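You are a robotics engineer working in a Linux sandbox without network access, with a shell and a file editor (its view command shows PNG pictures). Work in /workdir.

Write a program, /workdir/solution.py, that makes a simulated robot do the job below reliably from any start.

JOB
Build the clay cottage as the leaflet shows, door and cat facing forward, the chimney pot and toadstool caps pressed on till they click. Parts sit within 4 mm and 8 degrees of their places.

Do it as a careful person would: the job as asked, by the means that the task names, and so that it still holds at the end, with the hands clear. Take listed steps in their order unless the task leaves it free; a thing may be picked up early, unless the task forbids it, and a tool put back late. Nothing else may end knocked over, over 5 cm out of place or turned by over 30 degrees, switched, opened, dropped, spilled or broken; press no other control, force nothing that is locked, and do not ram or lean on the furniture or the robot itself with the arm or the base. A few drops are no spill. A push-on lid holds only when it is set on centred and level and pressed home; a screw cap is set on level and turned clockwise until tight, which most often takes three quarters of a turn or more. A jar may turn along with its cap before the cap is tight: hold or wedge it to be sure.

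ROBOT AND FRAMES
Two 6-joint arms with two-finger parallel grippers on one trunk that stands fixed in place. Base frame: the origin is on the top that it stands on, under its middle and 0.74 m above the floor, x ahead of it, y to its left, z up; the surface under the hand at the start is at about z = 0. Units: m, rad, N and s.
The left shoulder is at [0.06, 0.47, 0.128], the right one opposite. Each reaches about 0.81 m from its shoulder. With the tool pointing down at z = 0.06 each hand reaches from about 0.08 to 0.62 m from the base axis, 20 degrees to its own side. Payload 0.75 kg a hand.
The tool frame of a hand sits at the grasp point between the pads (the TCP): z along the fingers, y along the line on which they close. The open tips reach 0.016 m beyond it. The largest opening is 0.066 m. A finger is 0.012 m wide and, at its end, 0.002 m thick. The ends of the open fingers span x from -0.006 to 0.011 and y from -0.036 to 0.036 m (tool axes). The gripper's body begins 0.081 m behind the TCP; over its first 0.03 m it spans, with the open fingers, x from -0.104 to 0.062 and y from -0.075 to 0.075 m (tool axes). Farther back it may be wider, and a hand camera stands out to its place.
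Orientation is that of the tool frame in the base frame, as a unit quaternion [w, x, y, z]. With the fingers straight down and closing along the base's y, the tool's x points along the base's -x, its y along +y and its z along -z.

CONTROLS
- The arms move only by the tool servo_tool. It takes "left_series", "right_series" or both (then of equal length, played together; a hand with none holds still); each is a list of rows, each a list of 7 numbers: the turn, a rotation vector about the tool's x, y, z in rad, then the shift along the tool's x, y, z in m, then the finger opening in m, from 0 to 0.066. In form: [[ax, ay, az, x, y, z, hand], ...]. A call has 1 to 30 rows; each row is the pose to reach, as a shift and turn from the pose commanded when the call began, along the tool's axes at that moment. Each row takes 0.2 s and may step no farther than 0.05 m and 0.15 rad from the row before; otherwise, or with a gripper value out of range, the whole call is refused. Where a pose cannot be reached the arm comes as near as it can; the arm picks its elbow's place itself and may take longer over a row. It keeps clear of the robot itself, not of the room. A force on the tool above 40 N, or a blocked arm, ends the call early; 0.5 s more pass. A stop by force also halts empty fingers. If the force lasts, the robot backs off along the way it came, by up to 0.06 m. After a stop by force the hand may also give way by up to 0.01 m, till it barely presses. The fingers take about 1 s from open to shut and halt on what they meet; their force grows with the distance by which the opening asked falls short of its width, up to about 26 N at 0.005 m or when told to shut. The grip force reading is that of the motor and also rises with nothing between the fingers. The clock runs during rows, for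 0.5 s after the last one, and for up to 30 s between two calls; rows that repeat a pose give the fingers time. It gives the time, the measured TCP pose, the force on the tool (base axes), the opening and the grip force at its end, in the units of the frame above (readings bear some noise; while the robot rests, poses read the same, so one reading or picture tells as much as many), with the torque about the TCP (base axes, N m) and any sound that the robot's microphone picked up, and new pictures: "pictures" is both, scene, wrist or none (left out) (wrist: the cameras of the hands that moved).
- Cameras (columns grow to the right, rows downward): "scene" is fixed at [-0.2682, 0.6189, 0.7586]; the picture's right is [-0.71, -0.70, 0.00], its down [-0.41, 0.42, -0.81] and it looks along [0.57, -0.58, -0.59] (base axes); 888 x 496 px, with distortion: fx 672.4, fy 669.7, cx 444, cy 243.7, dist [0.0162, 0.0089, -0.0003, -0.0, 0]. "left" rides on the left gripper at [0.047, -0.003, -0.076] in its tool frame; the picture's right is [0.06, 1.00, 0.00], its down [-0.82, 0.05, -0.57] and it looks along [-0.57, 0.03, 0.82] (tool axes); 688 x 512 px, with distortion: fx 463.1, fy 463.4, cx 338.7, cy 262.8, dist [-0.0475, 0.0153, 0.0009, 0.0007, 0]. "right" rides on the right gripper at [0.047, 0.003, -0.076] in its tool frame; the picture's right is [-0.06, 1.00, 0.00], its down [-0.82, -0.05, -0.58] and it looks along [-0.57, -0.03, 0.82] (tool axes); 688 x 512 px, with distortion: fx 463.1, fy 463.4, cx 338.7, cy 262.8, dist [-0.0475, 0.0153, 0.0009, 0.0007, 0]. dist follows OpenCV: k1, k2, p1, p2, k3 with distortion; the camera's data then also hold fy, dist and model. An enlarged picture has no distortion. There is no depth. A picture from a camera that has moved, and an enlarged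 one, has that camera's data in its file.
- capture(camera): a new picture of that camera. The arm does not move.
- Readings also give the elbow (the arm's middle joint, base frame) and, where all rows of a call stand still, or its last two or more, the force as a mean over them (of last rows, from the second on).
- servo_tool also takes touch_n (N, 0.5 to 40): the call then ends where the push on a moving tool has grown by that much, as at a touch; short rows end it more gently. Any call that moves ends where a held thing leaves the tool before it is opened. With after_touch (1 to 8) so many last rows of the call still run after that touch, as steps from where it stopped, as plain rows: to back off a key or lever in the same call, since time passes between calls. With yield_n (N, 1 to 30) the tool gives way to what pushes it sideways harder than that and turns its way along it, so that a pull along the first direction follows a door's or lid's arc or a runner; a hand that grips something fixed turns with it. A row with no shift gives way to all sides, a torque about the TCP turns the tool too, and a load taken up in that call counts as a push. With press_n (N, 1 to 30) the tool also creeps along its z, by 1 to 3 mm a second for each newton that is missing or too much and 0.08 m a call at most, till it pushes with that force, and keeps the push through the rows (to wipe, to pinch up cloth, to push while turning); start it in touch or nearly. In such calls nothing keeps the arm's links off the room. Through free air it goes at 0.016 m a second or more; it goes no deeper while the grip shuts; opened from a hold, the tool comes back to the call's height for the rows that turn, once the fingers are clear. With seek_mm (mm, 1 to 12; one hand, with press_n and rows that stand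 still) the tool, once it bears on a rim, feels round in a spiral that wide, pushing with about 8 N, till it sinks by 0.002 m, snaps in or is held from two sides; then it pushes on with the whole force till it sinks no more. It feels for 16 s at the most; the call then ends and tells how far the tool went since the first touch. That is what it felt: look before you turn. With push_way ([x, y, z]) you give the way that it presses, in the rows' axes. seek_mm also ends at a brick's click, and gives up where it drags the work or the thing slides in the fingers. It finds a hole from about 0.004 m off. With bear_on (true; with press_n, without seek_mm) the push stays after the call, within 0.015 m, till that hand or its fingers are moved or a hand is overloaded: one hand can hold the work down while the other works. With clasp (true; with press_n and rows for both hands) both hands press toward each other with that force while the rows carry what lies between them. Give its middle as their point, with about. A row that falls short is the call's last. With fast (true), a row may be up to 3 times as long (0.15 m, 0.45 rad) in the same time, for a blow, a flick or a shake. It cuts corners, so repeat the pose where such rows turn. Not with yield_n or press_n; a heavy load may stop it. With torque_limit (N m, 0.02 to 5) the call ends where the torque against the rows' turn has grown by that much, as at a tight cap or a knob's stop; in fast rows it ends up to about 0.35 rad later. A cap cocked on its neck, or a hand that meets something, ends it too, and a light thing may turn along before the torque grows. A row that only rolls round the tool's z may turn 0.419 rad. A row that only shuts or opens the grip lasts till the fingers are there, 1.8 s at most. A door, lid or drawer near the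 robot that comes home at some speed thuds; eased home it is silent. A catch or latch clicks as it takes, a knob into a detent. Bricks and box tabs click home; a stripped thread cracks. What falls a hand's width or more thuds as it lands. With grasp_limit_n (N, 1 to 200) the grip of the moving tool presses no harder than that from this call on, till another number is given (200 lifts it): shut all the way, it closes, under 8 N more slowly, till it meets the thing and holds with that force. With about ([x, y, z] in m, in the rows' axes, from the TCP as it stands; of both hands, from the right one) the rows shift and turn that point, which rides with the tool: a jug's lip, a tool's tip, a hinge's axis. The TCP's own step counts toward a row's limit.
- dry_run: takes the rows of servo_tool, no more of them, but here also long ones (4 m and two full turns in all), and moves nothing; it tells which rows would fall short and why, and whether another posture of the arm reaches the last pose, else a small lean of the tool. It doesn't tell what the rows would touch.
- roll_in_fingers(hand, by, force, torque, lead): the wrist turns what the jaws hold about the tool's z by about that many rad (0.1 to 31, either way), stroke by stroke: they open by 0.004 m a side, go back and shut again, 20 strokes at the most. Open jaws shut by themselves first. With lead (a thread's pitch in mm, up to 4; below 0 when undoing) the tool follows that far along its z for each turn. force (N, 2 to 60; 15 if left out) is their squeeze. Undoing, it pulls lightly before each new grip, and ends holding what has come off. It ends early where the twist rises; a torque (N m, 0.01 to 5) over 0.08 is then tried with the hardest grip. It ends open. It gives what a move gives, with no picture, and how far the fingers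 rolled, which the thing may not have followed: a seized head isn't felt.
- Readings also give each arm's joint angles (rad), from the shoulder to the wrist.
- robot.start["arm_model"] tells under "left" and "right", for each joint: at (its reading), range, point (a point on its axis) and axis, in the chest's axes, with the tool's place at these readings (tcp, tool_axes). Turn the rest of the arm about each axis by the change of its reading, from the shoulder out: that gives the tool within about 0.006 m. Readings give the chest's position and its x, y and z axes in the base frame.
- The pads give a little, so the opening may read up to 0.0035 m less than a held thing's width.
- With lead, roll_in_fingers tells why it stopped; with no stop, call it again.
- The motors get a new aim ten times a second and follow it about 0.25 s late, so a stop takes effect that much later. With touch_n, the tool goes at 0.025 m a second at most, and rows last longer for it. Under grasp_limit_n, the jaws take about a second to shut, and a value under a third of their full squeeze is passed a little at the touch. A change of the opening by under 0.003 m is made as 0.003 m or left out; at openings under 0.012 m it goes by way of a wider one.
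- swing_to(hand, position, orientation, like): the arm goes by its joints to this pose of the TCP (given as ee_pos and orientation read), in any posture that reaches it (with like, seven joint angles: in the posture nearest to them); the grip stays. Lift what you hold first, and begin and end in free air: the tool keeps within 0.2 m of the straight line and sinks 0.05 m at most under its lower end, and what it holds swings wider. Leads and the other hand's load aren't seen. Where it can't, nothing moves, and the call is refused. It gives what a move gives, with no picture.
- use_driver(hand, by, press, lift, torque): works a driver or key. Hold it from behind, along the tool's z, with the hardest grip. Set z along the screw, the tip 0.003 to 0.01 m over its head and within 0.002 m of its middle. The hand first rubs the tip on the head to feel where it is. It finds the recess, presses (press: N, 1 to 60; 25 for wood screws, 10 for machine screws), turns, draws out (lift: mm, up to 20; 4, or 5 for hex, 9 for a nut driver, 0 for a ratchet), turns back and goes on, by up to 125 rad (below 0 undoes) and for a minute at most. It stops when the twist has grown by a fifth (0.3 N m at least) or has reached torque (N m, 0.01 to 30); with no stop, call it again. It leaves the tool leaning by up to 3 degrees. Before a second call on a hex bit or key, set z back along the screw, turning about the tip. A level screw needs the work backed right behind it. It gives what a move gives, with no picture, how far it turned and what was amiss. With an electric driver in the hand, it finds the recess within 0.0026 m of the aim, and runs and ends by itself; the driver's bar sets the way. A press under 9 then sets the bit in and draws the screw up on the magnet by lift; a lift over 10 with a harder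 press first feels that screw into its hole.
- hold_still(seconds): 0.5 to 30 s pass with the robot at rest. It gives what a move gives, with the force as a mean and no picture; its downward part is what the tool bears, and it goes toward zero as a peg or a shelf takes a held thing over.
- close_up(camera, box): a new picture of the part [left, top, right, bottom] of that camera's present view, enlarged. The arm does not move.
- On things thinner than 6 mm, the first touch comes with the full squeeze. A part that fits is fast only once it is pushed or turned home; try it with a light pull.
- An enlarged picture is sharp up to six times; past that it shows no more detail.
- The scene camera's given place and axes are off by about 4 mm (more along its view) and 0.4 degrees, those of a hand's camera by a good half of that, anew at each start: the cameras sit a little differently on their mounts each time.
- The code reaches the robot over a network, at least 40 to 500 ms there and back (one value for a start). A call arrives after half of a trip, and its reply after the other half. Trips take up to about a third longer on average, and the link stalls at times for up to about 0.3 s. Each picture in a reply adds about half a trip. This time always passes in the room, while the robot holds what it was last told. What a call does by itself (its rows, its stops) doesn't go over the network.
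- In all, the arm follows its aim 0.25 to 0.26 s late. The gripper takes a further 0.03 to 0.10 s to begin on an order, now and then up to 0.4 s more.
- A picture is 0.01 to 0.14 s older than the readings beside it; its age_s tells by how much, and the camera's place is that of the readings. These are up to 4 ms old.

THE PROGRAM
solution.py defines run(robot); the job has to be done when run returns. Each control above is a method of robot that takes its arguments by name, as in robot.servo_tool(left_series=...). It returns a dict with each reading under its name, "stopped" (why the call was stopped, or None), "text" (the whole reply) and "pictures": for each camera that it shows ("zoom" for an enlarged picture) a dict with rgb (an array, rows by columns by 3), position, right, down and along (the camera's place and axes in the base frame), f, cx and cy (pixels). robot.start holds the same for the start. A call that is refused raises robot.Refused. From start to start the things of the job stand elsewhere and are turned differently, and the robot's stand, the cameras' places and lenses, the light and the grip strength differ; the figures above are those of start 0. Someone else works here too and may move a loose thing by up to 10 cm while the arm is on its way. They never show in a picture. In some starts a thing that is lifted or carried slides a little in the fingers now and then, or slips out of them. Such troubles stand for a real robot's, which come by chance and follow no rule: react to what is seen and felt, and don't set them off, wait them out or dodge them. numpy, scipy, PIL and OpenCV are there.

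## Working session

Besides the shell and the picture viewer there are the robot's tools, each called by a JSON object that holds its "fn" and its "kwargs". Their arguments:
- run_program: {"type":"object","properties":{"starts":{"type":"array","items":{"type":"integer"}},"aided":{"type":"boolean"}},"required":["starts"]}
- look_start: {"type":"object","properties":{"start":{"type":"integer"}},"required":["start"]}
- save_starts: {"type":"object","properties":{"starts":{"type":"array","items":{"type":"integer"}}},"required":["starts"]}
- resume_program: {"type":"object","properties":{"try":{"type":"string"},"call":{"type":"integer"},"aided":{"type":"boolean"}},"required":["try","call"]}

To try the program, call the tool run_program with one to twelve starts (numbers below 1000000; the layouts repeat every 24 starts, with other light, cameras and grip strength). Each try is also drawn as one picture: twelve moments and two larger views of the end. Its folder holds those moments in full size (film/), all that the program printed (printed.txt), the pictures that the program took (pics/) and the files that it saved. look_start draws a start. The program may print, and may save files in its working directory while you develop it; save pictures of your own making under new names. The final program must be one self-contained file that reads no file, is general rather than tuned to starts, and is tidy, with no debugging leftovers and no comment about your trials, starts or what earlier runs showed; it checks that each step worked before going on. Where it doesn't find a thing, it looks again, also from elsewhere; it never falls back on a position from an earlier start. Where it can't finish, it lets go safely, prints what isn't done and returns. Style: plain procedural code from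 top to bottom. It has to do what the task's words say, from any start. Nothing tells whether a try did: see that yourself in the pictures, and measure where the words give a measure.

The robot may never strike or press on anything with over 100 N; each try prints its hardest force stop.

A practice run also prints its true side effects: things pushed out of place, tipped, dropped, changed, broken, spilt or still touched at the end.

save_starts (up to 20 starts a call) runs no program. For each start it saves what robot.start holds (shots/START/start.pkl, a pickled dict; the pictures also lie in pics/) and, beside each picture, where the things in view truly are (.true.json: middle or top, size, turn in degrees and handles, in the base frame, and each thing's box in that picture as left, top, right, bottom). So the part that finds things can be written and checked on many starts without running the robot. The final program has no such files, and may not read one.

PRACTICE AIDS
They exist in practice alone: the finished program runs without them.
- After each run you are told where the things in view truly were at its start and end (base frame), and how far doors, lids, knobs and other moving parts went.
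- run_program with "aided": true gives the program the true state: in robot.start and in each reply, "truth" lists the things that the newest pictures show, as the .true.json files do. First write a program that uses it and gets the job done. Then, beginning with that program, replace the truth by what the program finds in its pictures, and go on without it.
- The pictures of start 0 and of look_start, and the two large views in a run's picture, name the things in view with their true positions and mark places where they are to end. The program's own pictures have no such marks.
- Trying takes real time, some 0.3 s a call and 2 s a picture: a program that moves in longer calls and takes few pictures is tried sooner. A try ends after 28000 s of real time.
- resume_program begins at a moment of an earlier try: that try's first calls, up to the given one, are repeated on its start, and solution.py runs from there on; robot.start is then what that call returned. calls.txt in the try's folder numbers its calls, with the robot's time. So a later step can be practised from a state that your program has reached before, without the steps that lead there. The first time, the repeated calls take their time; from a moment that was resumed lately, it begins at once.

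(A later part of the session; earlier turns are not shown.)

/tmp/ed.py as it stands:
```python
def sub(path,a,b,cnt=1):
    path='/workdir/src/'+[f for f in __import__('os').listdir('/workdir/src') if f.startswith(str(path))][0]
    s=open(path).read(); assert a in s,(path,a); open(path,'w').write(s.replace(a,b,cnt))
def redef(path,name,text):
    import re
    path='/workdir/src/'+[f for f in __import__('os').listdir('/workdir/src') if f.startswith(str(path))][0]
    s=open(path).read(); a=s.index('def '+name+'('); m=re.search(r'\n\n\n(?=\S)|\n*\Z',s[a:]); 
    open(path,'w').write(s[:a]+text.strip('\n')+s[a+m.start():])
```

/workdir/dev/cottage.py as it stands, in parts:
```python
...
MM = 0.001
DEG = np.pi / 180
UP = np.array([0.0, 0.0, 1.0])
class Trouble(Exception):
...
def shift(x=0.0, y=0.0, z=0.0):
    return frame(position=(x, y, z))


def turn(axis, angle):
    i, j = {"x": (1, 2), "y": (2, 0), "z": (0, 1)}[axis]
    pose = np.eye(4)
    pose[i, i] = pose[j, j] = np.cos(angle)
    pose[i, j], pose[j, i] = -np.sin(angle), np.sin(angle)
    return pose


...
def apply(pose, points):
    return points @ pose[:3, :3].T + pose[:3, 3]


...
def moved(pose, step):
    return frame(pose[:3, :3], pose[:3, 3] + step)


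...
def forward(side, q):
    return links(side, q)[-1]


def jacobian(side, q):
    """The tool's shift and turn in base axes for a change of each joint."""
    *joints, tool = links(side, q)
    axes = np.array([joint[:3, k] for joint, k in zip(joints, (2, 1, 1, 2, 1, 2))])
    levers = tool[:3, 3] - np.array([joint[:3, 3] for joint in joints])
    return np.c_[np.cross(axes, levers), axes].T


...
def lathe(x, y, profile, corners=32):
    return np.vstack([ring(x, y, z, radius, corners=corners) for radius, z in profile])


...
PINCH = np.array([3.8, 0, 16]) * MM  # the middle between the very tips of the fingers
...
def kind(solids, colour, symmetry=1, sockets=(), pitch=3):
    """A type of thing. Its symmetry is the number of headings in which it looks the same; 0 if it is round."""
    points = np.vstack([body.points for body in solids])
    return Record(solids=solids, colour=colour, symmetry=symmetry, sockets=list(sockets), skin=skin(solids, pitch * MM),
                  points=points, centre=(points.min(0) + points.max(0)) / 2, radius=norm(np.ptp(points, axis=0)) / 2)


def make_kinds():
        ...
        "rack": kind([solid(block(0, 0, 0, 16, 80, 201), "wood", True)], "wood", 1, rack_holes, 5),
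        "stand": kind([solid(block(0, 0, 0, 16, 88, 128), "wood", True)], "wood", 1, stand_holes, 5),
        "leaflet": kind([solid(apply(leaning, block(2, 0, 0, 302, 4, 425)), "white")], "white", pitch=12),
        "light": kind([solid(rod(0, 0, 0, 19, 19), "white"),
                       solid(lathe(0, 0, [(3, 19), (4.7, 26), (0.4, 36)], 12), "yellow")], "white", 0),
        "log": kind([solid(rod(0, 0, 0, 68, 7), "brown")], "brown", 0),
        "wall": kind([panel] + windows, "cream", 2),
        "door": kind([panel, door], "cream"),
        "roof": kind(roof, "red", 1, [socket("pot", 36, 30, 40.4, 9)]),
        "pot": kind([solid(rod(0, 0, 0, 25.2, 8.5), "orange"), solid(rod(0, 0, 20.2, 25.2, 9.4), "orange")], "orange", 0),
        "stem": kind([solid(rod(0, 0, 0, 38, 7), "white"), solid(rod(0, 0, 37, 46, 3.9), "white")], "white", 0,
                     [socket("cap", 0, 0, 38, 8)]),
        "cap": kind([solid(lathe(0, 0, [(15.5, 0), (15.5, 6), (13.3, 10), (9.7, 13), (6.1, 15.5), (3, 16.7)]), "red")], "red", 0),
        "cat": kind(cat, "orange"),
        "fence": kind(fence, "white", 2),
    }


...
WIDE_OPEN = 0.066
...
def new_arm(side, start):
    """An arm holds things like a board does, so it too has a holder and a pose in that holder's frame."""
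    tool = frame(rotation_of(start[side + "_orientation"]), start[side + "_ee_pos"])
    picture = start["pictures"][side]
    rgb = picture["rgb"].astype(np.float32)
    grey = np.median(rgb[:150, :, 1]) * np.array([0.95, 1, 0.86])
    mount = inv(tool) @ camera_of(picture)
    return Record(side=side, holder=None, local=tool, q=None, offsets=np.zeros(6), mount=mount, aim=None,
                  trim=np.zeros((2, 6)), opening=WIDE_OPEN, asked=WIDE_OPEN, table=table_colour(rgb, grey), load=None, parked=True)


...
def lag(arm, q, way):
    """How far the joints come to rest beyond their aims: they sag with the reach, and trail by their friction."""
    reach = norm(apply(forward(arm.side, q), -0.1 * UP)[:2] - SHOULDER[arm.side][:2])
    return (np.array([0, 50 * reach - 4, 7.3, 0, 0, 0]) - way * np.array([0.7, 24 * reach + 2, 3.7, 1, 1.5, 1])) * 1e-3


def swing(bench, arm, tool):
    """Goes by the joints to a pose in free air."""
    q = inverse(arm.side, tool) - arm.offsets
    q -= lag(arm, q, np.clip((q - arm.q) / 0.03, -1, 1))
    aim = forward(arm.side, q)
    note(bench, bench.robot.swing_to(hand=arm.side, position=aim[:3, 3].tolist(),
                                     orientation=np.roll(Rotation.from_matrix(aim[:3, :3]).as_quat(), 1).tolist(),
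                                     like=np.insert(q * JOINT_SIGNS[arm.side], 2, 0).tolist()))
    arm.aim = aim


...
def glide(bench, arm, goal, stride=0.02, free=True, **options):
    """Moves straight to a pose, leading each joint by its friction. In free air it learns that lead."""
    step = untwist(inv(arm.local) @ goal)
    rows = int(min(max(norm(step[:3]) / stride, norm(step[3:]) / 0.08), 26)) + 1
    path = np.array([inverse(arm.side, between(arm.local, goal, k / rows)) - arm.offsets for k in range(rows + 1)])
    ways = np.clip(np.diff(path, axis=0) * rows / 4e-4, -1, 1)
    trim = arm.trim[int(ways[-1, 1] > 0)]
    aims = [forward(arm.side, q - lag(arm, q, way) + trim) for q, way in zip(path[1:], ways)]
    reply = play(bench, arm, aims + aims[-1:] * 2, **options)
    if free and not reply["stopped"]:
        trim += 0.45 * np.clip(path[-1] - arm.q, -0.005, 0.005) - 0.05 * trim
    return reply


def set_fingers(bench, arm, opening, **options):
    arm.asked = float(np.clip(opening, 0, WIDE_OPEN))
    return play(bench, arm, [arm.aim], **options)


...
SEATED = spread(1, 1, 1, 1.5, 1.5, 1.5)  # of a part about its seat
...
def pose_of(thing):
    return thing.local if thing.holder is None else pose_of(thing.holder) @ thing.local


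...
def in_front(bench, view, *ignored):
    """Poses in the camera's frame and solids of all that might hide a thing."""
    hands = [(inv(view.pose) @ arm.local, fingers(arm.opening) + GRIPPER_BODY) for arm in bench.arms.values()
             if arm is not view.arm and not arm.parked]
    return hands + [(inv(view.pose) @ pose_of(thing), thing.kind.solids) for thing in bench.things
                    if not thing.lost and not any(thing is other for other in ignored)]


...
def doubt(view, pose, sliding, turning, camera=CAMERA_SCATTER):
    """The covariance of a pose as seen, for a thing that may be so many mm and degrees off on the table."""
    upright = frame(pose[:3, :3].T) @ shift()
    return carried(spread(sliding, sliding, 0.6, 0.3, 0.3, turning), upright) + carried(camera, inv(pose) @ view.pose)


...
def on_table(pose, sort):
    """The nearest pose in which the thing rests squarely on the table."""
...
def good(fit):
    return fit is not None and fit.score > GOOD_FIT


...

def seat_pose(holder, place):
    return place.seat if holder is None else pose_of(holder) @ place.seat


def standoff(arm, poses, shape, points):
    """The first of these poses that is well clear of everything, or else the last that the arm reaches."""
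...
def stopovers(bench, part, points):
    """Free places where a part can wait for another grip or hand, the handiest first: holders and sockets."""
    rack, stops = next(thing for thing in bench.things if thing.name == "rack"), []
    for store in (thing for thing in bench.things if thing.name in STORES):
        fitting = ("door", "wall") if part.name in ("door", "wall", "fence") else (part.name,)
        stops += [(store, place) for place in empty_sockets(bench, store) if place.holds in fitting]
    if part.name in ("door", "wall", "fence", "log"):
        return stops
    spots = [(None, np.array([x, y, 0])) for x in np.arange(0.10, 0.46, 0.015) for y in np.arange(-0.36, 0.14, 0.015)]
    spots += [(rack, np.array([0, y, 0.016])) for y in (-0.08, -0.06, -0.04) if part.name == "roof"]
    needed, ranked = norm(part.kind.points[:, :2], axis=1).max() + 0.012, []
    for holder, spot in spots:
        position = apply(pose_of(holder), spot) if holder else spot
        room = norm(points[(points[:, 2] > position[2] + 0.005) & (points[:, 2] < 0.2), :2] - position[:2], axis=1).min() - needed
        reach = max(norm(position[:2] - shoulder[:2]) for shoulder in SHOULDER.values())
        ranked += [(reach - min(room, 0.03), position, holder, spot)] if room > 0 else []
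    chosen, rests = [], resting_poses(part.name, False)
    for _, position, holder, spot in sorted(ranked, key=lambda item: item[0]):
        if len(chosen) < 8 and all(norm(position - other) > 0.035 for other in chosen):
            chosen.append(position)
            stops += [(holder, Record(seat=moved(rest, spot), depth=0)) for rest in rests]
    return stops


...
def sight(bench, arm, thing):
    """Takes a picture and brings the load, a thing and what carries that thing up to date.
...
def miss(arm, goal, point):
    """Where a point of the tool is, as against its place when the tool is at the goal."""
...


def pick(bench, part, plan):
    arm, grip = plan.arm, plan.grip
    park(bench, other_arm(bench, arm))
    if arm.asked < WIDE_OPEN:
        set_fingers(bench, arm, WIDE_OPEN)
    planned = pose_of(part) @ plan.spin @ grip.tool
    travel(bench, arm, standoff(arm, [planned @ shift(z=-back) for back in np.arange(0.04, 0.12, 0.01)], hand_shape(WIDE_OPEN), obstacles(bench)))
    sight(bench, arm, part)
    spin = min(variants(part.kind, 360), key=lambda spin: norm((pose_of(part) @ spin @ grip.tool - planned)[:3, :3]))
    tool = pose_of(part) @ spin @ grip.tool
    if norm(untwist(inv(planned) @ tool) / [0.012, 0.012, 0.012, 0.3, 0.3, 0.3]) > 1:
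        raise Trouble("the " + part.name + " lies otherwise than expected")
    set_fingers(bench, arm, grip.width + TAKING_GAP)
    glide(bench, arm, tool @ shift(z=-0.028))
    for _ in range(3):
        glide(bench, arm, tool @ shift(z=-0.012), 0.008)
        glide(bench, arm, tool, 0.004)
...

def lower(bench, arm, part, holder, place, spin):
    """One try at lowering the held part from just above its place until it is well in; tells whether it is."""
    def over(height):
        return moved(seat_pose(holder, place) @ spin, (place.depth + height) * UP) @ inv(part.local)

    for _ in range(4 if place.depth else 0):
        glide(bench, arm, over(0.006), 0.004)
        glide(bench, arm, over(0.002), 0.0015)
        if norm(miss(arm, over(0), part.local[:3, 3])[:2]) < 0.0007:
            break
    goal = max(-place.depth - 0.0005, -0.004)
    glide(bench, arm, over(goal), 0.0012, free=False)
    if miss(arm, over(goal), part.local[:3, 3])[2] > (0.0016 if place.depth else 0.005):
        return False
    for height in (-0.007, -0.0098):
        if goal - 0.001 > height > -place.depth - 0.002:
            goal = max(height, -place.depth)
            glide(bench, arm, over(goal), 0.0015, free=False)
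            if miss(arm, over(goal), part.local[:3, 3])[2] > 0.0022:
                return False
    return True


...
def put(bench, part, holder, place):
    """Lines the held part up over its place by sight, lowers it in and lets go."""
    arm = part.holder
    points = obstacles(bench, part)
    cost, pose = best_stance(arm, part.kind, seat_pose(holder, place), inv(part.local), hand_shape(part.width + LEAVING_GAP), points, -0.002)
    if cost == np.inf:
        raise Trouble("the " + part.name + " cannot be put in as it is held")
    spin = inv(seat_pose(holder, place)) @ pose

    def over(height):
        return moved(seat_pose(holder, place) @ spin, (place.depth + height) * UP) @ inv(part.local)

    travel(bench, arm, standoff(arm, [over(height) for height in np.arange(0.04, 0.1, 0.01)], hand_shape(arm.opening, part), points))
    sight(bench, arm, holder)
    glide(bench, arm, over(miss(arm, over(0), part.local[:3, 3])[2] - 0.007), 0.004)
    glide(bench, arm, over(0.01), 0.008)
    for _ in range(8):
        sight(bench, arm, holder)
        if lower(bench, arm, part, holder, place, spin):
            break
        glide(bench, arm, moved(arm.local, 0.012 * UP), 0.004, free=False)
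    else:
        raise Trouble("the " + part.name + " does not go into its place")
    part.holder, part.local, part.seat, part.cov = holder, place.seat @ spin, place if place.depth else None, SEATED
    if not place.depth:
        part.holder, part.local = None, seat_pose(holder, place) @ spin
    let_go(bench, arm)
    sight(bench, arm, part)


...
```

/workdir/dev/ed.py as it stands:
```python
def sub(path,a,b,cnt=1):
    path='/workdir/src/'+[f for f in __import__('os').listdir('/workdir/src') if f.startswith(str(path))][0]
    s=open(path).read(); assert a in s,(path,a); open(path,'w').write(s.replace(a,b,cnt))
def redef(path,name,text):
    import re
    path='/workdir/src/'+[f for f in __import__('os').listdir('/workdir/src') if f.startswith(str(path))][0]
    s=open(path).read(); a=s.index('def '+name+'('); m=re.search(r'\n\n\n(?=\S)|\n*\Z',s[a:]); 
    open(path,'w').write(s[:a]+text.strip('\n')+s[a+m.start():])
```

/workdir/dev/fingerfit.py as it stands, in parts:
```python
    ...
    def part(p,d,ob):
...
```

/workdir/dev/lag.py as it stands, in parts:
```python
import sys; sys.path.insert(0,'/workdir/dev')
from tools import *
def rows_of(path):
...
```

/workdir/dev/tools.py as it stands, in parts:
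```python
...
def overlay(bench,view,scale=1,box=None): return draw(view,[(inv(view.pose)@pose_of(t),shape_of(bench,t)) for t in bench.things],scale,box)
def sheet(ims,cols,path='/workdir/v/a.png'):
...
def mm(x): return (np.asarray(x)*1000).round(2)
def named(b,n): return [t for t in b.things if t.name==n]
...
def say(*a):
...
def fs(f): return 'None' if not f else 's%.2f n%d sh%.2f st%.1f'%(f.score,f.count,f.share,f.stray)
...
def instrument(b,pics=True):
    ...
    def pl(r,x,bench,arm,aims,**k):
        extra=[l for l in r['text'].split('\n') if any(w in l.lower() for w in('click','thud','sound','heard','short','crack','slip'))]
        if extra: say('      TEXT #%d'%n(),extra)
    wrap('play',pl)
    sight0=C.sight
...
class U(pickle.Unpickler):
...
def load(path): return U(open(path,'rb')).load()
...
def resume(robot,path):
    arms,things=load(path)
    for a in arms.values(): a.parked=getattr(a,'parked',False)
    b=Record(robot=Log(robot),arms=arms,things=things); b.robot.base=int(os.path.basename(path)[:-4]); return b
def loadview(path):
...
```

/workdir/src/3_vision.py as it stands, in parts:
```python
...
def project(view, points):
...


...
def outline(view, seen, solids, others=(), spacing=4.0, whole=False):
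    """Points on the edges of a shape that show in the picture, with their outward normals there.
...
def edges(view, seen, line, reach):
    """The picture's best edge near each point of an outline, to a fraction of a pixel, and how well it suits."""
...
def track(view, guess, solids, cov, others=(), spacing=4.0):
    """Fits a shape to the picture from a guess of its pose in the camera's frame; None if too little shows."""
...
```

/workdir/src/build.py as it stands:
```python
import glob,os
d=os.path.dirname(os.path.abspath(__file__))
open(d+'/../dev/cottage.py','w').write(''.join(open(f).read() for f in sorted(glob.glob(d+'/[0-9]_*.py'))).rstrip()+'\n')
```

```bash
cd /workdir/runs/016_start3 && awk '/put pot/{n++} n==2' log.txt | head -64 | cut -c1-130; grep -E 'plan|put|TEXT' log.txt | head; grep -A3 -E 'shifted|None' log.txt | head -8
```

```text
  put pot #370 t=589
   snap #373 left
    load pot s0.45 n114 sh0.56 st0.3 [-0.  -0.   0.1] [-0.1  0.7  0.1] w17.0 
    obs lawn s0.59 n202 sh0.40 st0.8 [ 0.5 -0.3  0.5] [-0.  -0.1  0.5] 
    part roof s0.68 n184 sh0.19 st2.9 [ 0.1  0.3 -0.6] [-0.2  0.3 -0.3]
      glide #374 free by [ 1.8  2.5 -7. ] miss [-2.9 -1.2  1.9] F [2.5, -10.1, -0.4] 
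      glide #375 free by [  2.9   1.2 -12.7] miss [-4.  -2.6 -1.3] F [-0.2, -1.6, 1.5] 
   snap #376 left
    load pot s0.45 n114 sh0.56 st0.1 [0. 0. 0.] [0.  0.  0.1] w17.0 
    obs lawn s0.61 n224 sh0.41 st0.4 [ 0.5  0.4 -0.4] [0.  0.  0.1] 
    part roof s0.67 n190 sh0.18 st1.2 [-0.2 -0.1 -0. ] [-0.   0.2 -0.1]
      glide #377 free by [ 4.5  2.6 -3. ] miss [-2.3 -1.  -1.1] F [0.1, 0.3, 3.2] 
      glide #378 free by [ 2.3  1.  -2.9] miss [-1.4  0.3 -1.9] F [0.0, -2.4, 2.4] 
      glide #379 free by [ 1.4 -0.3  5.9] miss [-0.2 -0.4  1.2] F [1.2, -6.5, -2.3] 
      glide #380 free by [ 0.2  0.4 -5.2] miss [-0.2 -0.2  0.8] F [0.3, -1.4, 2.3] 
      glide #381 TOUCH by [ 0.2  0.2 -6.8] miss [-0.2  0.4  0.1] F [0.6, -0.5, 2.4] 
      glide #382 TOUCH by [ 0.2 -0.4 -3.1] miss [-0.  -0.2  2.8] F [0.2, 2.7, 3.7] 
   lower False
      glide #383 TOUCH by [ 0.  0. 12.] miss [-0.8  0.7 -1.7] F [0.1, -1.2, -2.6] 
   snap #384 left
    load pot s0.45 n114 sh0.56 st0.1 [ 0.  0. -0.] [ 0.1 -0.1  0. ] w17.0 
    obs lawn s0.57 n228 sh0.41 st0.8 [ 0.1 -0.   0.5] [-0. -0.  0.] 
    part roof s0.66 n184 sh0.17 st1.7 [ 0.2 -0.4  0.2] [ 0.   0.2 -0.1]
      glide #385 free by [ 1.1 -0.9 -0. ] miss [ 0.6  2.1 -2.5] F [-0.7, 6.9, -0.1] 
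      glide #386 free by [-0.6 -2.1 -1.5] miss [-0.6  0.5 -1.1] F [-1.0, 4.4, 0.6] 
      glide #387 free by [ 0.6 -0.5  5.1] miss [-1.2 -0.7 -2.6] F [-0.3, -0.9, -3.1] 
      glide #388 free by [ 1.2  0.7 -1.4] miss [-0.5 -0.7  0.1] F [2.2, -9.7, -0.3] 
      glide #389 free by [0.5 0.7 3.9] miss [-0.2  0.1 -0.9] F [-0.1, 0.0, -3.4] 
      glide #390 free by [ 0.2 -0.1 -3.1] miss [ 0.2 -0.4  1. ] F [0.5, -1.7, 2.0] 
      glide #391 TOUCH by [-0.2  0.4 -7. ] miss [-0.5 -0.1  0. ] F [0.2, -2.0, 2.0] 
      glide #392 TOUCH by [ 0.5  0.1 -3. ] miss [-0.1 -0.3  2.3] F [0.3, -2.0, 3.5] 
   lower False
      glide #393 TOUCH by [ 0.  0. 12.] miss [ 0.3  1.  -0.7] F [-0.1, -0.8, -2.7] 
   snap #394 left
    load pot s0.44 n116 sh0.57 st0.1 [ 0.  0. -0.] [ 0.  -0.1  0.1] w17.0 
    obs lawn s0.57 n224 sh0.40 st0.7 [ 0.  -0.2 -0.1] [ 0.   0.  -0.1] 
    part roof s0.66 n180 sh0.17 st0.9 [0.1 0.1 0.1] [-0.   0.1 -0.1]
      glide #395 free by [ 0.1 -0.8 -1. ] miss [-0.7  0.3 -2.3] F [-1.1, 4.7, 0.6] 
      glide #396 free by [ 0.7 -0.3 -1.7] miss [-0.3 -0.8  0.1] F [-0.8, 2.0, 2.4] 
      glide #397 free by [0.3 0.8 3.9] miss [ 1.2  0.4 -2.1] F [0.4, -1.2, -3.7] 
      glide #398 free by [-1.2 -0.4 -1.9] miss [ 0.1  0.6 -2.3] F [0.8, -2.9, 0.2] 
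      glide #399 TOUCH by [-0.1 -0.6 -3.7] miss [ 0.5 -0.   1.7] F [-0.3, 0.6, 1.5] 
   lower False
      glide #400 TOUCH by [ 0.  0. 12.] miss [ 0.2  0.6 -0.4] F [0.3, -1.1, -4.6] 
   snap #401 left
    load pot s0.44 n117 sh0.57 st0.1 [ 0.   0.  -0.1] [ 0.1 -0.2  0.1] w17.0 
    obs lawn s0.59 n217 sh0.40 st0.6 [-0.1  0.4 -0.2] [ 0.1 -0.   0. ] 
    part roof s0.67 n180 sh0.17 st1.4 [ 0.3 -0.   0.1] [-0.1  0.1  0.1]
      glide #402 free by [-0.5 -0.3 -4.7] miss [ 0.3 -1.   3. ] F [-0.4, 0.6, 1.9] 
      glide #403 free by [-0.3  1.  -7. ] miss [ 0.4  0.8 -0.4] F [0.0, 1.1, 0.6] 
      glide #404 free by [-0.4 -0.8  4.4] miss [0.6 1.  0.2] F [1.0, -4.8, -1.1] 
      glide #405 free by [-0.6 -1.  -4.2] miss [ 0.4 -0.2  0. ] F [0.4, 0.0, 1.5] 
      glide #406 TOUCH by [-0.4  0.2 -6. ] miss [-0.6  0.3  0.3] F [0.8, -1.6, 2.2] 
      glide #407 TOUCH by [ 0.6 -0.3 -3.3] miss [-0.3 -0.   2.3] F [0.4, -0.1, 4.4] 
   lower False
      glide #408 TOUCH by [ 0.  0. 12.] miss [-1.   2.   0.2] F [-0.4, -0.7, -3.4] 
   snap #409 left
    load pot s0.46 n116 sh0.57 st0.1 [-0.  0.  0.] [0.  0.1 0.1] w17.0 
    obs lawn s0.62 n199 sh0.36 st0.6 [0.  0.1 0. ] [-0.  0.  0.] 
    part roof s0.67 n183 sh0.17 st0.7 [ 0.1 -0.1  0.1] [0.1 0.1 0. ]
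      glide #410 free by [ 1.4 -1.8 -2. ] miss [-1.3  1.3 -0.6] F [-1.7, 7.6, -1.7] 
      glide #411 free by [ 1.3 -1.3 -3.4] miss [-1.   0.4  0.8] F [-1.0, 2.4, 0.9] 
      glide #412 free by [ 1.  -0.4  3.2] miss [-0.6  1.4  3.3] F [0.9, -2.9, -3.1] 
      glide #413 free by [ 0.6 -1.4 -7.3] miss [-0.5  1.8 -3.5] F [-0.7, 6.3, -1.4] 
 plan pot left cost 10.0 grip 90.0 to None [138.7  -10.91   9.4 ] cpu 15.0
  put pot #345 t=549
 plan pot left cost 3.7 grip 45.0 to roof [36.  30.  40.4] cpu 3.5
  put pot #370 t=589
  put pot #453 t=721
  put pot #532 t=848
  put pot #620 t=991
  put pot #626 t=1002
  put pot #628 t=1004
  put pot #630 t=1006
 plan pot left cost 10.0 grip 90.0 to None [138.7  -10.91   9.4 ] cpu 15.0
  pick pot #332 t=513
   snap #335 left
    obs pot s0.48 n107 sh0.88 st1.8 [-1.3  0.3  0.9] [ 0.2 -0.   0. ] 
--
    load pot None [0. 0. 0.] [0. 0. 0.] w17.0 
    load pot None [0. 0. 0.] [0. 0. 0.] w17.0 (4,)
  put pot #626 t=1002
```

```bash
cd /workdir && python3 - <<'E'
import sys; sys.path.insert(0,'/workdir/dev')
from lag import *
R=[x for x in rows_of('runs/016_start3/calls.pkl') if x.side=='left'][22:]
ims=[]
for j in range(6):
    im=np.full((300,420,3),255,np.uint8); cv2.line(im,(0,150),(420,150),(200,200,200)); cv2.line(im,(210,0),(210,300),(200,200,200))
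    c=0 if j not in (1,2) else (22 if j==1 else 8)
    for x in R: cv2.circle(im,(int(210+np.clip(x.moved[j]*1e3,-40,40)*5),int(150-((x.q[j]-x.aim[j])*1e3-c)*6)),2,(0,0,255) if x.F[2]>3.4 else (255,0,0),-1)
    cv2.putText(im,'j%d centre %d; x +-40, y +-25'%(j,c),(5,15),0,.5,(0,0,0)); ims.append(im)
sheet(ims,3); print(R[20].q)
E
```

```text
[-1.33  0.47  1.37  0.73  0.91  1.86]
```

View /workdir/v/a.png

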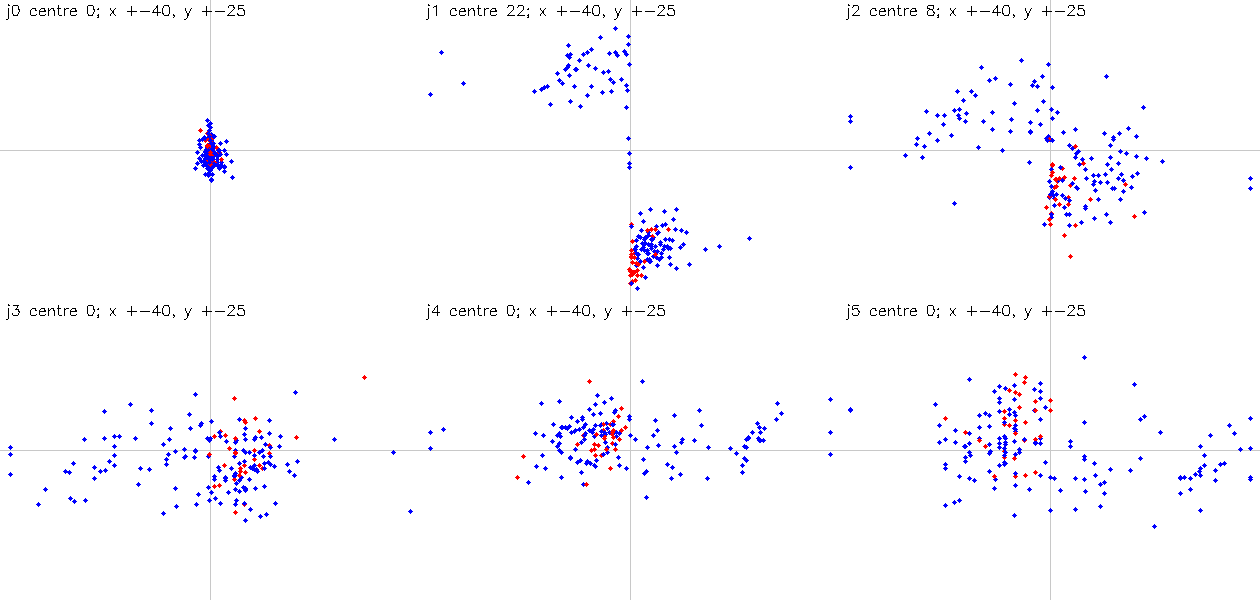

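```bash
cd /workdir && cat > /tmp/t6.py <<'E'
import sys; sys.path.insert(0,'/workdir/dev')
from lag import *
D=[[x for x in rows_of(p) if x.side==s] for p in sys.argv[1:] for s in('left','right')]; D=[d for d in D if len(d)>30]
def base(x,way,fe):
    reach=norm(apply(forward(x.side,x.q),-.1*UP)[:2]-SHOULDER[x.side][:2])
    return (np.array([0,50*reach-4,7.3,0,0,0])-way*np.array([.7,24*reach+2,fe,1.5,1.5,2.5]))*1e-3
def ev(mode,g,g2=0,fe=5):
    out=[]
    for R in D:
        E=[]; T=np.zeros((2,6)); f=np.zeros(6)
        for x in R:
            if x.F[2]>3.6: continue
            way=np.clip(x.moved/4e-4,-1,1); res=x.q-x.aim-base(x,way,fe); i=int(way[1]>0)
            if mode=='one': p=T[0]-f*way
            elif mode=='sh': p=T[i]
            else: p=T[0]*(1-way)/2+T[1]*(1+way)/2
            e=(res-p)*(abs(x.moved)>3e-4 if 0 else 1); e=np.clip(e,-.008,.008); e[1:3]*=abs(way[1:3])>.99
            if way[1]>0 and np.abs(x.moved).max()<.04: E.append(jacobian(x.side,x.q)[:3]@e)
            if mode=='one': T[0]+=g*e-.03*T[0]; f-=g2*e*way
            elif mode=='sh': T[i]+=g*e-.05*T[i]
            else: T+=g*e*np.array([(1-way)/2,(1+way)/2])
        E=np.array(E)*1e3; out.append('%.2f/%.2f'%(np.sqrt((E[:,:2]**2).sum(1).mean()),E[:,2].std()))
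    print(mode,g,g2,fe,*out)
for fe in (3.7,5,6.5): ev('one',0,0,fe)
for g in (.15,.3,.5): ev('one',g); ev('sh',g); ev('dir',g)
for g in (.15,.3): ev('one',g,.05); ev('one',g,.12)
E
python3 /tmp/t6.py runs/015_start0/calls.pkl runs/015_start3/calls.pkl runs/016_start3/calls.pkl
```

```text
one 0 0 3.7 1.19/0.66 1.57/1.55 1.06/0.93 1.25/1.22
one 0 0 5 1.01/0.69 1.59/1.56 1.09/0.89 1.28/1.22
one 0 0 6.5 0.99/0.75 1.66/1.58 1.26/0.90 1.36/1.30
one 0.15 0 5 1.01/0.66 1.46/1.42 0.98/0.89 1.14/1.14
sh 0.15 0 5 0.93/0.64 1.51/1.51 1.02/0.87 1.18/1.11
dir 0.15 0 5 0.98/0.69 1.52/1.45 1.13/0.87 1.20/1.13
one 0.3 0 5 1.01/0.68 1.37/1.46 0.93/0.89 1.10/1.21
sh 0.3 0 5 0.93/0.65 1.47/1.52 0.99/0.89 1.19/1.13
dir 0.3 0 5 1.02/0.69 1.42/1.50 1.17/0.87 1.21/1.16
one 0.5 0 5 1.00/0.72 1.35/1.52 0.89/0.92 1.07/1.29
sh 0.5 0 5 0.95/0.69 1.45/1.58 1.00/0.95 1.21/1.20
dir 0.5 0 5 1.08/0.74 1.33/1.63 1.17/0.92 1.24/1.25
one 0.15 0.05 5 0.99/0.68 1.44/1.46 1.05/0.84 1.18/1.14
one 0.15 0.12 5 1.00/0.68 1.41/1.51 1.13/0.84 1.20/1.15
one 0.3 0.05 5 0.99/0.71 1.35/1.52 0.99/0.84 1.17/1.20
one 0.3 0.12 5 1.01/0.72 1.32/1.58 1.07/0.82 1.19/1.21
```

```bash
cd /workdir && python3 - <<'E'
import sys; sys.path.insert(0,'/workdir/dev')
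from ed import *
sub(4,'[0.7, 24 * reach + 2, 3.7, 1, 1.5, 1]','[0.7, 24 * reach + 2, 5, 1.5, 1.5, 2.5]')
sub(4,'trim=np.zeros((2, 6))','trim=np.zeros(6)')
sub(4,'''    trim = arm.trim[int(ways[-1, 1] > 0)]
''','')
sub(4,'q - lag(arm, q, way) + trim','q - lag(arm, q, way) + arm.trim')
sub(4,'trim += 0.45 * np.clip(path[-1] - arm.q, -0.005, 0.005) - 0.05 * trim','arm.trim = 0.97 * arm.trim + 0.35 * np.clip(path[-1] - arm.q, -0.008, 0.008)')
sub(4,'    arm.aim = aim\n','    arm.aim, arm.trim = aim, 0.7 * arm.trim\n')
redef(2,'socket','''
def socket(holds, x, y, z, depth, heading=0, mouth=None, tight=0):
    """The place of a part's foot in its holder's frame, how deep it slides in, and how far it must then be pressed."""
    return Record(holds=holds, seat=shift(x * MM, y * MM, z * MM) @ turn("z", heading * DEG), depth=depth * MM, mouth=mouth, tight=tight * MM)
''')
sub(2,'socket("pot", 36, 30, 40.4, 9)','socket("pot", 36, 30, 40.4, 4.4, tight=4.6)')
sub(2,'socket("cap", 0, 0, 38, 8)','socket("cap", 0, 0, 38, 4, tight=4)')
sub(6,'Record(seat=moved(rest, spot), depth=0)','Record(seat=moved(rest, spot), depth=0, tight=0)')
redef(6,'seat_pose','''
def seat_pose(holder, place):
    """Where a part comes to rest when it is put in a place."""
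    return place.seat if holder is None else moved(pose_of(holder) @ place.seat, place.tight * UP)
''')
redef(7,'lower','''
def lower(bench, arm, over, place):
    """One try at lowering the held part from just above its place until it is in; tells whether it is."""
    foot = arm.load.local[:3, 3]
    for again in range(4):
        for height in (0.011, 0.0055, 0.002)[not again:]:
            glide(bench, arm, over(height), 0.002)
        if norm(miss(arm, over(0), foot)[:2]) < 0.0008 + 0.0001 * again or not place.depth:
            break
    for depth in (0.0035, 0.006, 0.0085, 0.0105, 0.012):
        depth = min(depth, place.depth + 0.001)
        glide(bench, arm, over(-depth), 0.0013, free=False)
        reached = -miss(arm, over(0), foot)[2]
        if reached > place.depth - (0.0017 if place.depth else 0.004):
            return True
        if depth - reached > 0.0028:
            break
    return False
''')
sub(7,'lower(bench, arm, part, holder, place, spin)','lower(bench, arm, over, place)')
sub(7,'''        glide(bench, arm, moved(arm.local, 0.012 * UP), 0.004, free=False)
''','''        glide(bench, arm, moved(arm.local, (0.011 - miss(arm, over(0), part.local[:3, 3])[2]) * UP), 0.004, free=False)
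''')
sub(7,'holder, place.seat @ spin, place if','holder, moved(place.seat, place.tight * UP) @ spin, place if')
sub(7,'''    set_fingers(bench, arm, WIDE_OPEN)
    return "click"''','''    set_fingers(bench, arm, WIDE_OPEN)
    if "click" in reply["text"]:
        part.local, part.cov = moved(part.local, -part.seat.tight * UP), SEATED
    sight(bench, arm, part)
    return "click"''')
s=open('/workdir/dev/tools.py').read()
s=s.replace("    for a in arms.values(): a.parked=getattr(a,'parked',False)\n    b=","    for a in arms.values(): a.parked=getattr(a,'parked',False); a.trim=a.trim if a.trim.ndim==1 else np.zeros(6)\n    b=")
s=s.replace("        if extra: say('      TEXT #%d'%n(),extra)","        if extra: say('      TEXT #%d'%n(),extra)\n        if sys._getframe(2).f_code.co_name=='press': say('      push #%d'%n(),mm(apply(arm.local,PINCH)),r[arm.side+'_wrist_force'],r[arm.side+'_moment'],r['stopped'] or '')")
open('/workdir/dev/tools.py','w').write(s)
E
python3 src/build.py
```

```text
(no output)
```

{"fn": "resume_program", "kwargs": {"try": "015_start3", "call": 332}}

```text
start 3: the program ran to its end; ended at 896 s after 206 calls; force stops 0; side effects: cot cap1 is still touched; picture: runs/017_start3/film.png
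truly, at the start (base frame, m): cottage lawn middle [0.295, -0.11, 0.008], turned -7.0 degrees; battery tea light middle [0.423, 0.264, 0.018], turned 67.0 degrees; blue door wall middle [0.265, 0.054, 0.039], turned 0.0 degrees; window wall middle [0.265, 0.089, 0.039], turned 0.0 degrees; window wall middle [0.265, 0.123, 0.039], turned 0.0 degrees; window wall middle [0.265, 0.157, 0.039], turned 0.0 degrees; corner log middle [0.246, -0.296, 0.039], turned -90.0 degrees; corner log middle [0.246, -0.34, 0.039], turned -90.0 degrees; corner log middle [0.294, -0.296, 0.039], turned -90.0 degrees; corner log middle [0.294, -0.34, 0.039], turned -90.0 degrees; cottage roof middle [0.38, 0.072, 0.028], turned -100.0 degrees; toadstool stem middle [0.447, -0.392, 0.023], turned 143.0 degrees; toadstool stem middle [0.355, -0.256, 0.023], turned -140.0 degrees; picket fence middle [0.265, 0.191, 0.024], turned 0.0 degrees; cat figure middle [0.061, -0.252, 0.026], turned -126.0 degrees; chimney pot middle [0.18, 0.03, 0.009], turned 137.0 degrees
truly, at the end (base frame, m): cottage lawn middle [0.295, -0.11, 0.008], turned -7.0 degrees; blue door wall middle [0.267, -0.129, 0.039], turned -7.0 degrees; window wall middle [0.276, -0.056, 0.039], turned -7.0 degrees; window wall middle [0.236, -0.088, 0.039], turned -97.0 degrees; window wall middle [0.307, -0.097, 0.039], turned -97.0 degrees; corner log middle [0.24, -0.051, 0.039], turned -37.0 degrees; corner log middle [0.231, -0.123, 0.039], turned -127.0 degrees; corner log middle [0.312, -0.061, 0.039], turned -87.0 degrees; corner log middle [0.303, -0.133, 0.039], turned -143.0 degrees; cottage roof middle [0.272, -0.093, 0.094], turned -8.0 degrees; toadstool stem middle [0.36, -0.068, 0.028], turned -156.0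 degrees; toadstool stem middle [0.367, -0.115, 0.028], turned -133.0 degrees; picket fence middle [0.265, 0.225, 0.024], turned 0.0 degrees; cat figure middle [0.061, -0.252, 0.026], turned -126.0 degrees; chimney pot middle [0.311, -0.068, 0.12], turned 174.0 degrees; toadstool cap middle [0.429, -0.234, 0.009], turned 28.0 degrees
press pot False
Trying again: the lawn is not where it was
Trying again: the lawn is not where it was
Trying again: the lawn is not where it was
Trying again: the lawn is not where it was
Trying again: the lawn is not where it was
Trying again: the lawn is not where it was
Trying again: the lawn is not where it was
Trying again: the lawn is not where it was
GAVE UP the cap could not be fitted
calls 206 clock 896.3
```

```bash
cd /workdir/runs/017_start3; awk '/put pot/{n++} n==2' log.txt | awk '/BRING stem/{exit} 1' | tail -n +8 | cut -c1-130; sed -n '/BRING cap/,$p' log.txt | grep -v glide | head -24; python3 - <<'E'
import sys; sys.path.insert(0,'/workdir/dev')
from tools import *
n=sorted(int(os.path.basename(f)[:-4]) for f in glob.glob('ov/*.jpg')); print(n)
E
```

```text
   snap #376 left
    load pot s0.42 n117 sh0.57 st0.2 [ 0.  -0.  -0.1] [-0.1 -0.2 -0. ] w17.3 
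    obs lawn s0.59 n224 sh0.41 st0.8 [ 0.9 -0.   0.2] [-0.1 -0.1  0.1] 
    part roof s0.65 n164 sh0.16 st1.0 [-0.2 -0.1  0. ] [ 0.   0.2 -0.1]
      glide #377 free by [ 1.5  1.2 -3.5] miss [-1.  -0.5 -0.5] F [1.9, -9.5, -0.6] 
      glide #378 free by [ 1.   0.5 -3. ] miss [ 0.1 -0.8 -0.4] F [0.3, -0.8, 2.4] 
      glide #379 free by [-0.1  0.8  9.4] miss [ 0.5  1.5 -0.5] F [1.1, -0.6, -3.9] 
      glide #380 free by [-0.5 -1.5 -5. ] miss [ 0.1  0.6 -1.8] F [-0.5, 3.0, 1.3] 
      glide #381 free by [-0.1 -0.6 -1.7] miss [-0.6 -0.5  0.4] F [1.4, -7.5, -0.5] 
      glide #382 TOUCH by [ 0.6  0.5 -5.9] miss [ 0.  -0.6  1.1] F [-0.4, 0.6, 2.4] 
      glide #383 TOUCH by [-0.   0.6 -3. ] miss [ 0.2 -0.2  1.1] F [-0.4, -1.5, 1.7] 
   lower True
      glide #385 TOUCH by [-9.7  4.3 10.6] miss [1.4 0.  1. ] F [2.6, -8.1, -1.5] 
      glide #386 free by [-22.7  10.   24.7] miss [-0.8 -1.1  2.1] F [0.7, -6.7, -0.7] 
   snap #388 left
    obs lawn s0.57 n275 sh0.58 st1.1 [-0.6  0.1  0.4] [0.1 0.  0. ] 
    part pot s0.51 n102 sh0.69 st1.5 [0.7 0.3 0. ] [ 0.3 -2.  -0. ]
  press pot #388 t=614
   snap #391 right
    obs lawn s0.63 n344 sh0.13 st1.9 [-1.3 -0.5 -1.7] [ 0.3  0.4 -0.6] 
    part pot s0.42 n99 sh0.68 st1.0 [-0.2  0.2  0.1] [ 0.3  0.5 -0. ]
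      glide #393 free by [  0.5  -2.1 -21.5] miss [-0.9 -0.9 -0. ] F [6.1, 9.4, 1.5] 
      glide #394 free by [  0.9   0.9 -11. ] miss [-0.6 -0.1  0.6] F [0.2, 1.3, 2.1] 
      glide #395 free by [ 0.6  0.1 -6.6] miss [0.3 0.7 0.8] F [0.5, 0.3, 2.6] 
      glide #396 TOUCH by [-0.3 -0.7 -4.8] miss [ 0.  -0.2  0.9] F [4.1, 7.1, 1.6] 
      push #397 [312.88 -65.23 133.02] [4.8, 8.4, 3.2] [-0.18, 0.06, 0.0] 
      push #398 [312.64 -65.96 133.38] [3.5, 4.4, 2.8] [-0.16, 0.09, -0.01] 
      push #399 [312.48 -66.03 133.38] [-0.5, -1.9, 1.5] [-0.02, -0.06, 0.0] 
      push #400 [311.96 -66.88 133.2 ] [1.0, 0.7, 5.0] [-0.04, 0.01, 0.0] 
      push #401 [312.11 -66.64 132.8 ] [2.6, 4.2, 10.2] [-0.16, 0.08, 0.03] 
      TEXT #402 ['heard: snap']
      push #402 [311.71 -66.99 132.03] [-1.1, -2.9, 10.7] [0.16, -0.19, 0.0] 
      push #403 [312.01 -66.93 131.86] [-2.3, -2.4, 12.6] [0.08, -0.23, 0.03] 
      push #404 [312.17 -66.92 131.75] [4.1, 5.3, 19.4] [-0.21, -0.04, 0.02] 
      push #405 [312.43 -67.75 131.75] [-0.2, -2.5, 17.5] [0.11, -0.29, -0.02] 
      push #406 [312.53 -67.84 131.75] [1.4, 1.7, 23.3] [-0.12, -0.15, 0.01] 
      push #407 [312.53 -68.01 131.7 ] [5.0, 7.6, 30.7] [-0.32, -0.08, 0.03] 
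      push #408 [312.62 -68.11 131.61] [4.1, 5.8, 33.5] [-0.31, -0.02, 0.02] 
      push #409 [312.6  -68.22 131.61] [4.3, 6.2, 36.8] [-0.37, -0.13, 0.03] 
      push #410 [312.66 -65.52 135.55] [1.2, 0.8, 0.0] [0.01, -0.05, -0.01] 
      glide #411 TOUCH by [ 0.  0. 40.] miss [ 0.1 -0.1 -2.2] F [-4.5, -5.8, -3.0] 
   snap #413 right
    obs lawn s0.55 n332 sh0.12 st3.9 [ 0.3 -0.8 -0.2] [ 0.8 -0.5  0.6] 
    part pot s0.45 n101 sh0.68 st1.6 [-0.3  0.4 -0.2] [ 0.3  0.2 -0. ]
BRING cap #477
 plan cap right cost 5.7 grip 10.0 to stem [ 0.  0. 38.] cpu 4.3
  pick cap #477 t=764
   snap #481 right
    obs cap s0.42 n92 sh1.00 st4.7 [ 0.6 -1.4  3.6] [0.1 0.2 0.1] 
   snap #491 right
    load cap s0.46 n143 sh0.91 st1.0 [-0.4  0.1  0.8] [-0.2 -0.6  0. ] w30.7 
  put cap #491 t=789
   snap #495 right
    load cap s0.49 n143 sh0.91 st0.3 [ 0.  0. -0.] [0.1 0.6 0. ] w30.7 
    obs lawn s0.24 n503 sh0.18 st2.6 [ 0.  -0.9 -0.4] [0.8 0.2 0.8] 
    obs lawn s0.24 n502 sh0.18 st2.7 [ 0.1 -0.8 -0.2] [0.9 0.1 0.7] (7, 6)
  find lawn #496 t=798
   snap #498 right
  put cap #498 t=801
   snap #501 right
    load cap s0.48 n143 sh0.91 st0.2 [0. 0. 0.] [0.1 0.2 0.1] w30.7 
    obs lawn s0.24 n507 sh0.18 st2.7 [ 0.2 -0.3 -0.3] [0.9 0.2 0.8] 
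    obs lawn s0.24 n506 sh0.18 st2.8 [-0.1 -0.3 -0.3] [0.8 0.4 0.8] (7, 6)
  find lawn #502 t=812
   snap #504 right
  put cap #504 t=815
   snap #507 right
    load cap s0.49 n144 sh0.92 st0.1 [ 0.1 -0.  -0. ] [ 0.1 -0.   0. ] w30.7 
[335, 343, 347, 350, 358, 362, 370, 373, 376, 388, 391, 413, 416, 426, 428, 431, 445, 449, 459, 463, 466, 477, 481, 491, 495, 498, 501, 504, 507, 510, 513, 516, 519, 522, 525, 528, 531, 534, 537]
```

```bash
cd /workdir/runs/017_start3 && python3 - <<'E'
import sys; sys.path.insert(0,'/workdir/dev')
from tools import *
c=pickle.load(open('calls.pkl','rb')); print([(k,v) for k,v in c[402-333][2].items() if 'snap' in str(v) and k!='text'])
ims=[]
for n,box,sc in ((481,(240,20,430,170),3.6),(491,(220,80,460,260),2.85),(495,None,1),(498,None,1)):
    b,v=loadview('ov/%d.pkl'%n); ims.append(overlay(b,v,sc,box)); print(v.table)
sheet(ims,2)
E
```

```text
[('heard', 'snap')]
[178.76 189.88 163.52]
[149.08 158.64 136.24]
[126.9  135.54 112.66]
[160.76 170.96 146.08]
```

View /workdir/v/a.png

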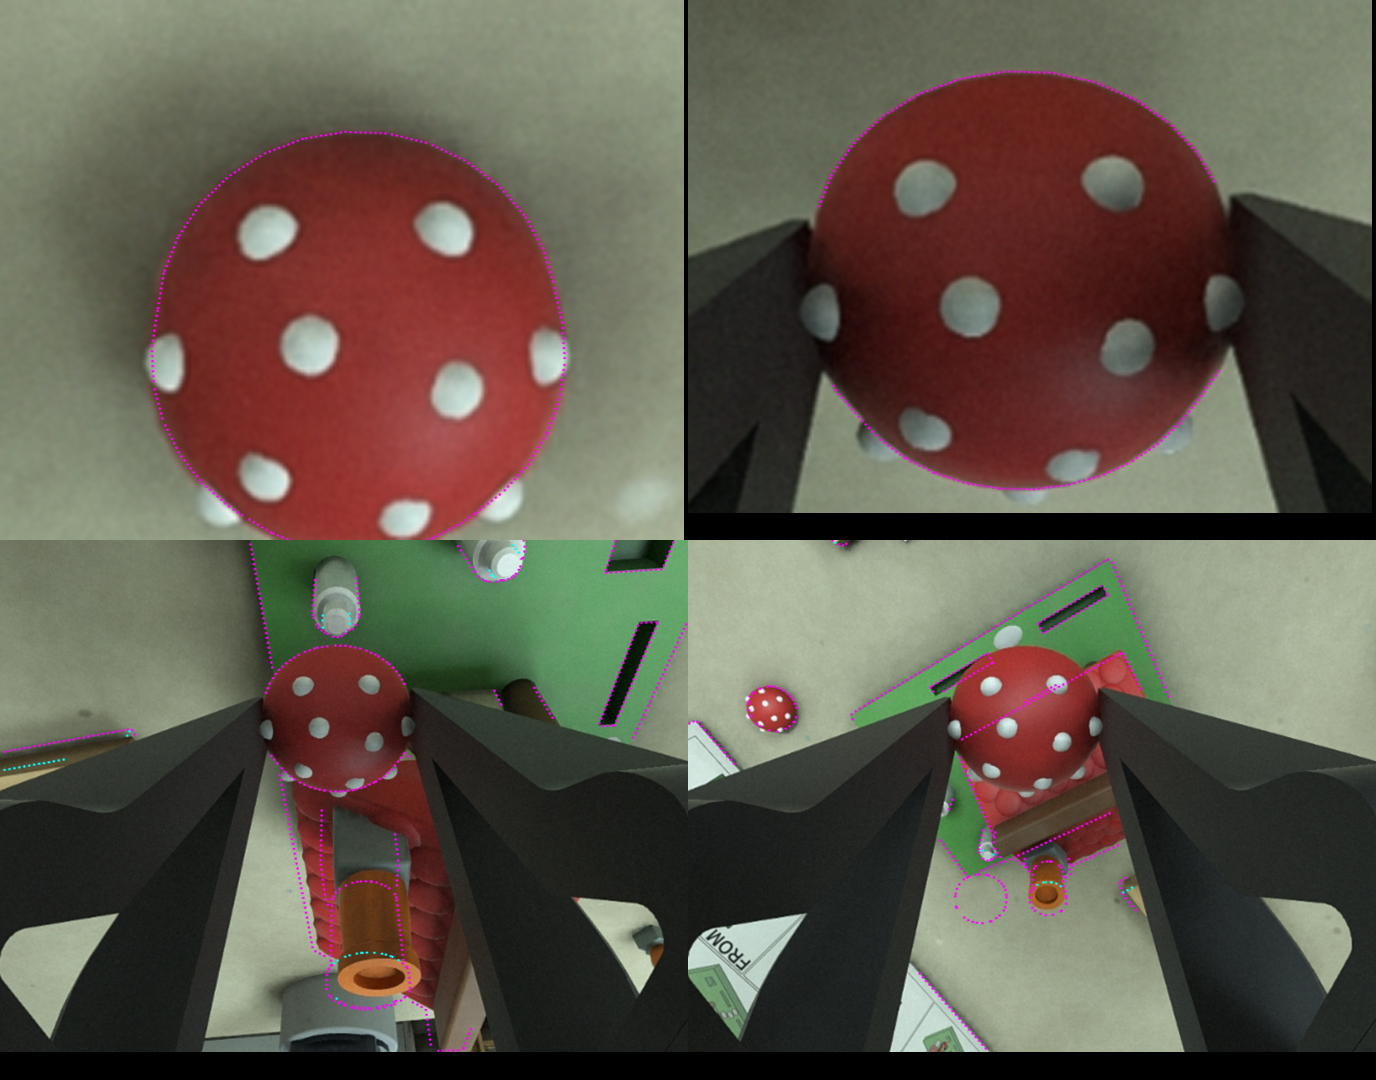

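```bash
cd /workdir/runs && python3 - <<'E'
import sys; sys.path.insert(0,'/workdir/dev')
from tools import *
from scipy.optimize import least_squares
obs=[]
for f in glob.glob('01[57]_start*/ov/*.pkl'):
    b,v=loadview(f)
    for t in named(b,'cap'):
        if t.holder is not None: continue
        seen=inv(v.pose)@on_table(t.local,t.kind); d=norm(seen[:3,3])
        if d>.3 or seen[2,3]<.05: continue
        fit=track(v,seen,t.kind.solids,doubt(v,t.local,2,1),in_front(b,v,t),2)
        if good(fit) and fit.share>.7:
            L=outline(v,fit.seen,t.kind.solids,in_front(b,v,t),2); px,su=edges(v,fit.seen,L,3)
            obs.append((v,on_table(v.pose@fit.seen,t.kind),px[su>.3],L.normals[su>.3])); print(f,round(d,3),round(np.degrees(np.arccos(inv(seen)[2,3]/d))),fs(fit))
Z=np.array([0,3,6,9,12,14.5,16.2])
def res(p):
    prof=list(zip(p[:7],Z))+[(1,p[7])]; P=lathe(0,0,prof,64)*MM; out=[np.diff(p[:7],2)*.3]
    for i,(v,pose,px,n) in enumerate(obs):
        o=p[8+3*i:11+3*i]; U=project(v,apply(inv(v.pose)@moved(pose,o*MM),P)); out+=[(U@n.T).max(0)-(px*n).sum(1),[o[2]*4]]
    return np.concatenate(out)
r=least_squares(res,np.r_[16,16,15.6,14,11,8,4,17,np.zeros(3*len(obs))],loss='soft_l1',f_scale=.4); print(r.x[:8],r.x[8:].reshape(-1,3)[:,2],np.median(abs(r.fun)))
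E
```

```text
015_start0/ov/153.pkl 0.287 51 s0.36 n80 sh1.00 st0.8
015_start0/ov/153.pkl 0.223 35 s0.38 n105 sh1.00 st0.8
015_start0/ov/93.pkl 0.256 44 s0.39 n88 sh1.00 st0.8
015_start0/ov/134.pkl 0.226 34 s0.33 n117 sh1.00 st1.1
015_start0/ov/103.pkl 0.262 44 s0.39 n86 sh1.00 st0.7
015_start0/ov/60.pkl 0.259 45 s0.44 n88 sh1.00 st0.8
017_start3/ov/445.pkl 0.215 36 s0.38 n117 sh1.00 st1.4
017_start3/ov/481.pkl 0.14 27 s0.42 n183 sh1.00 st4.7
015_start3/ov/66.pkl 0.236 38 s0.35 n100 sh1.00 st0.6
015_start3/ov/95.pkl 0.294 52 s0.34 n81 sh1.00 st0.8
015_start3/ov/294.pkl 0.286 61 s0.29 n90 sh1.00 st0.7
015_start3/ov/155.pkl 0.261 46 s0.33 n86 sh1.00 st0.7
015_start3/ov/163.pkl 0.268 45 s0.32 n84 sh1.00 st0.7
[15.8  16.06 16.04 14.62 12.87  9.3   5.41 19.05] [-0.06  0.03  0.07  0.01  0.01 -0.06 -0.3   0.7  -0.06 -0.   -0.03  0.03  0.01] 0.2253878958539417
```

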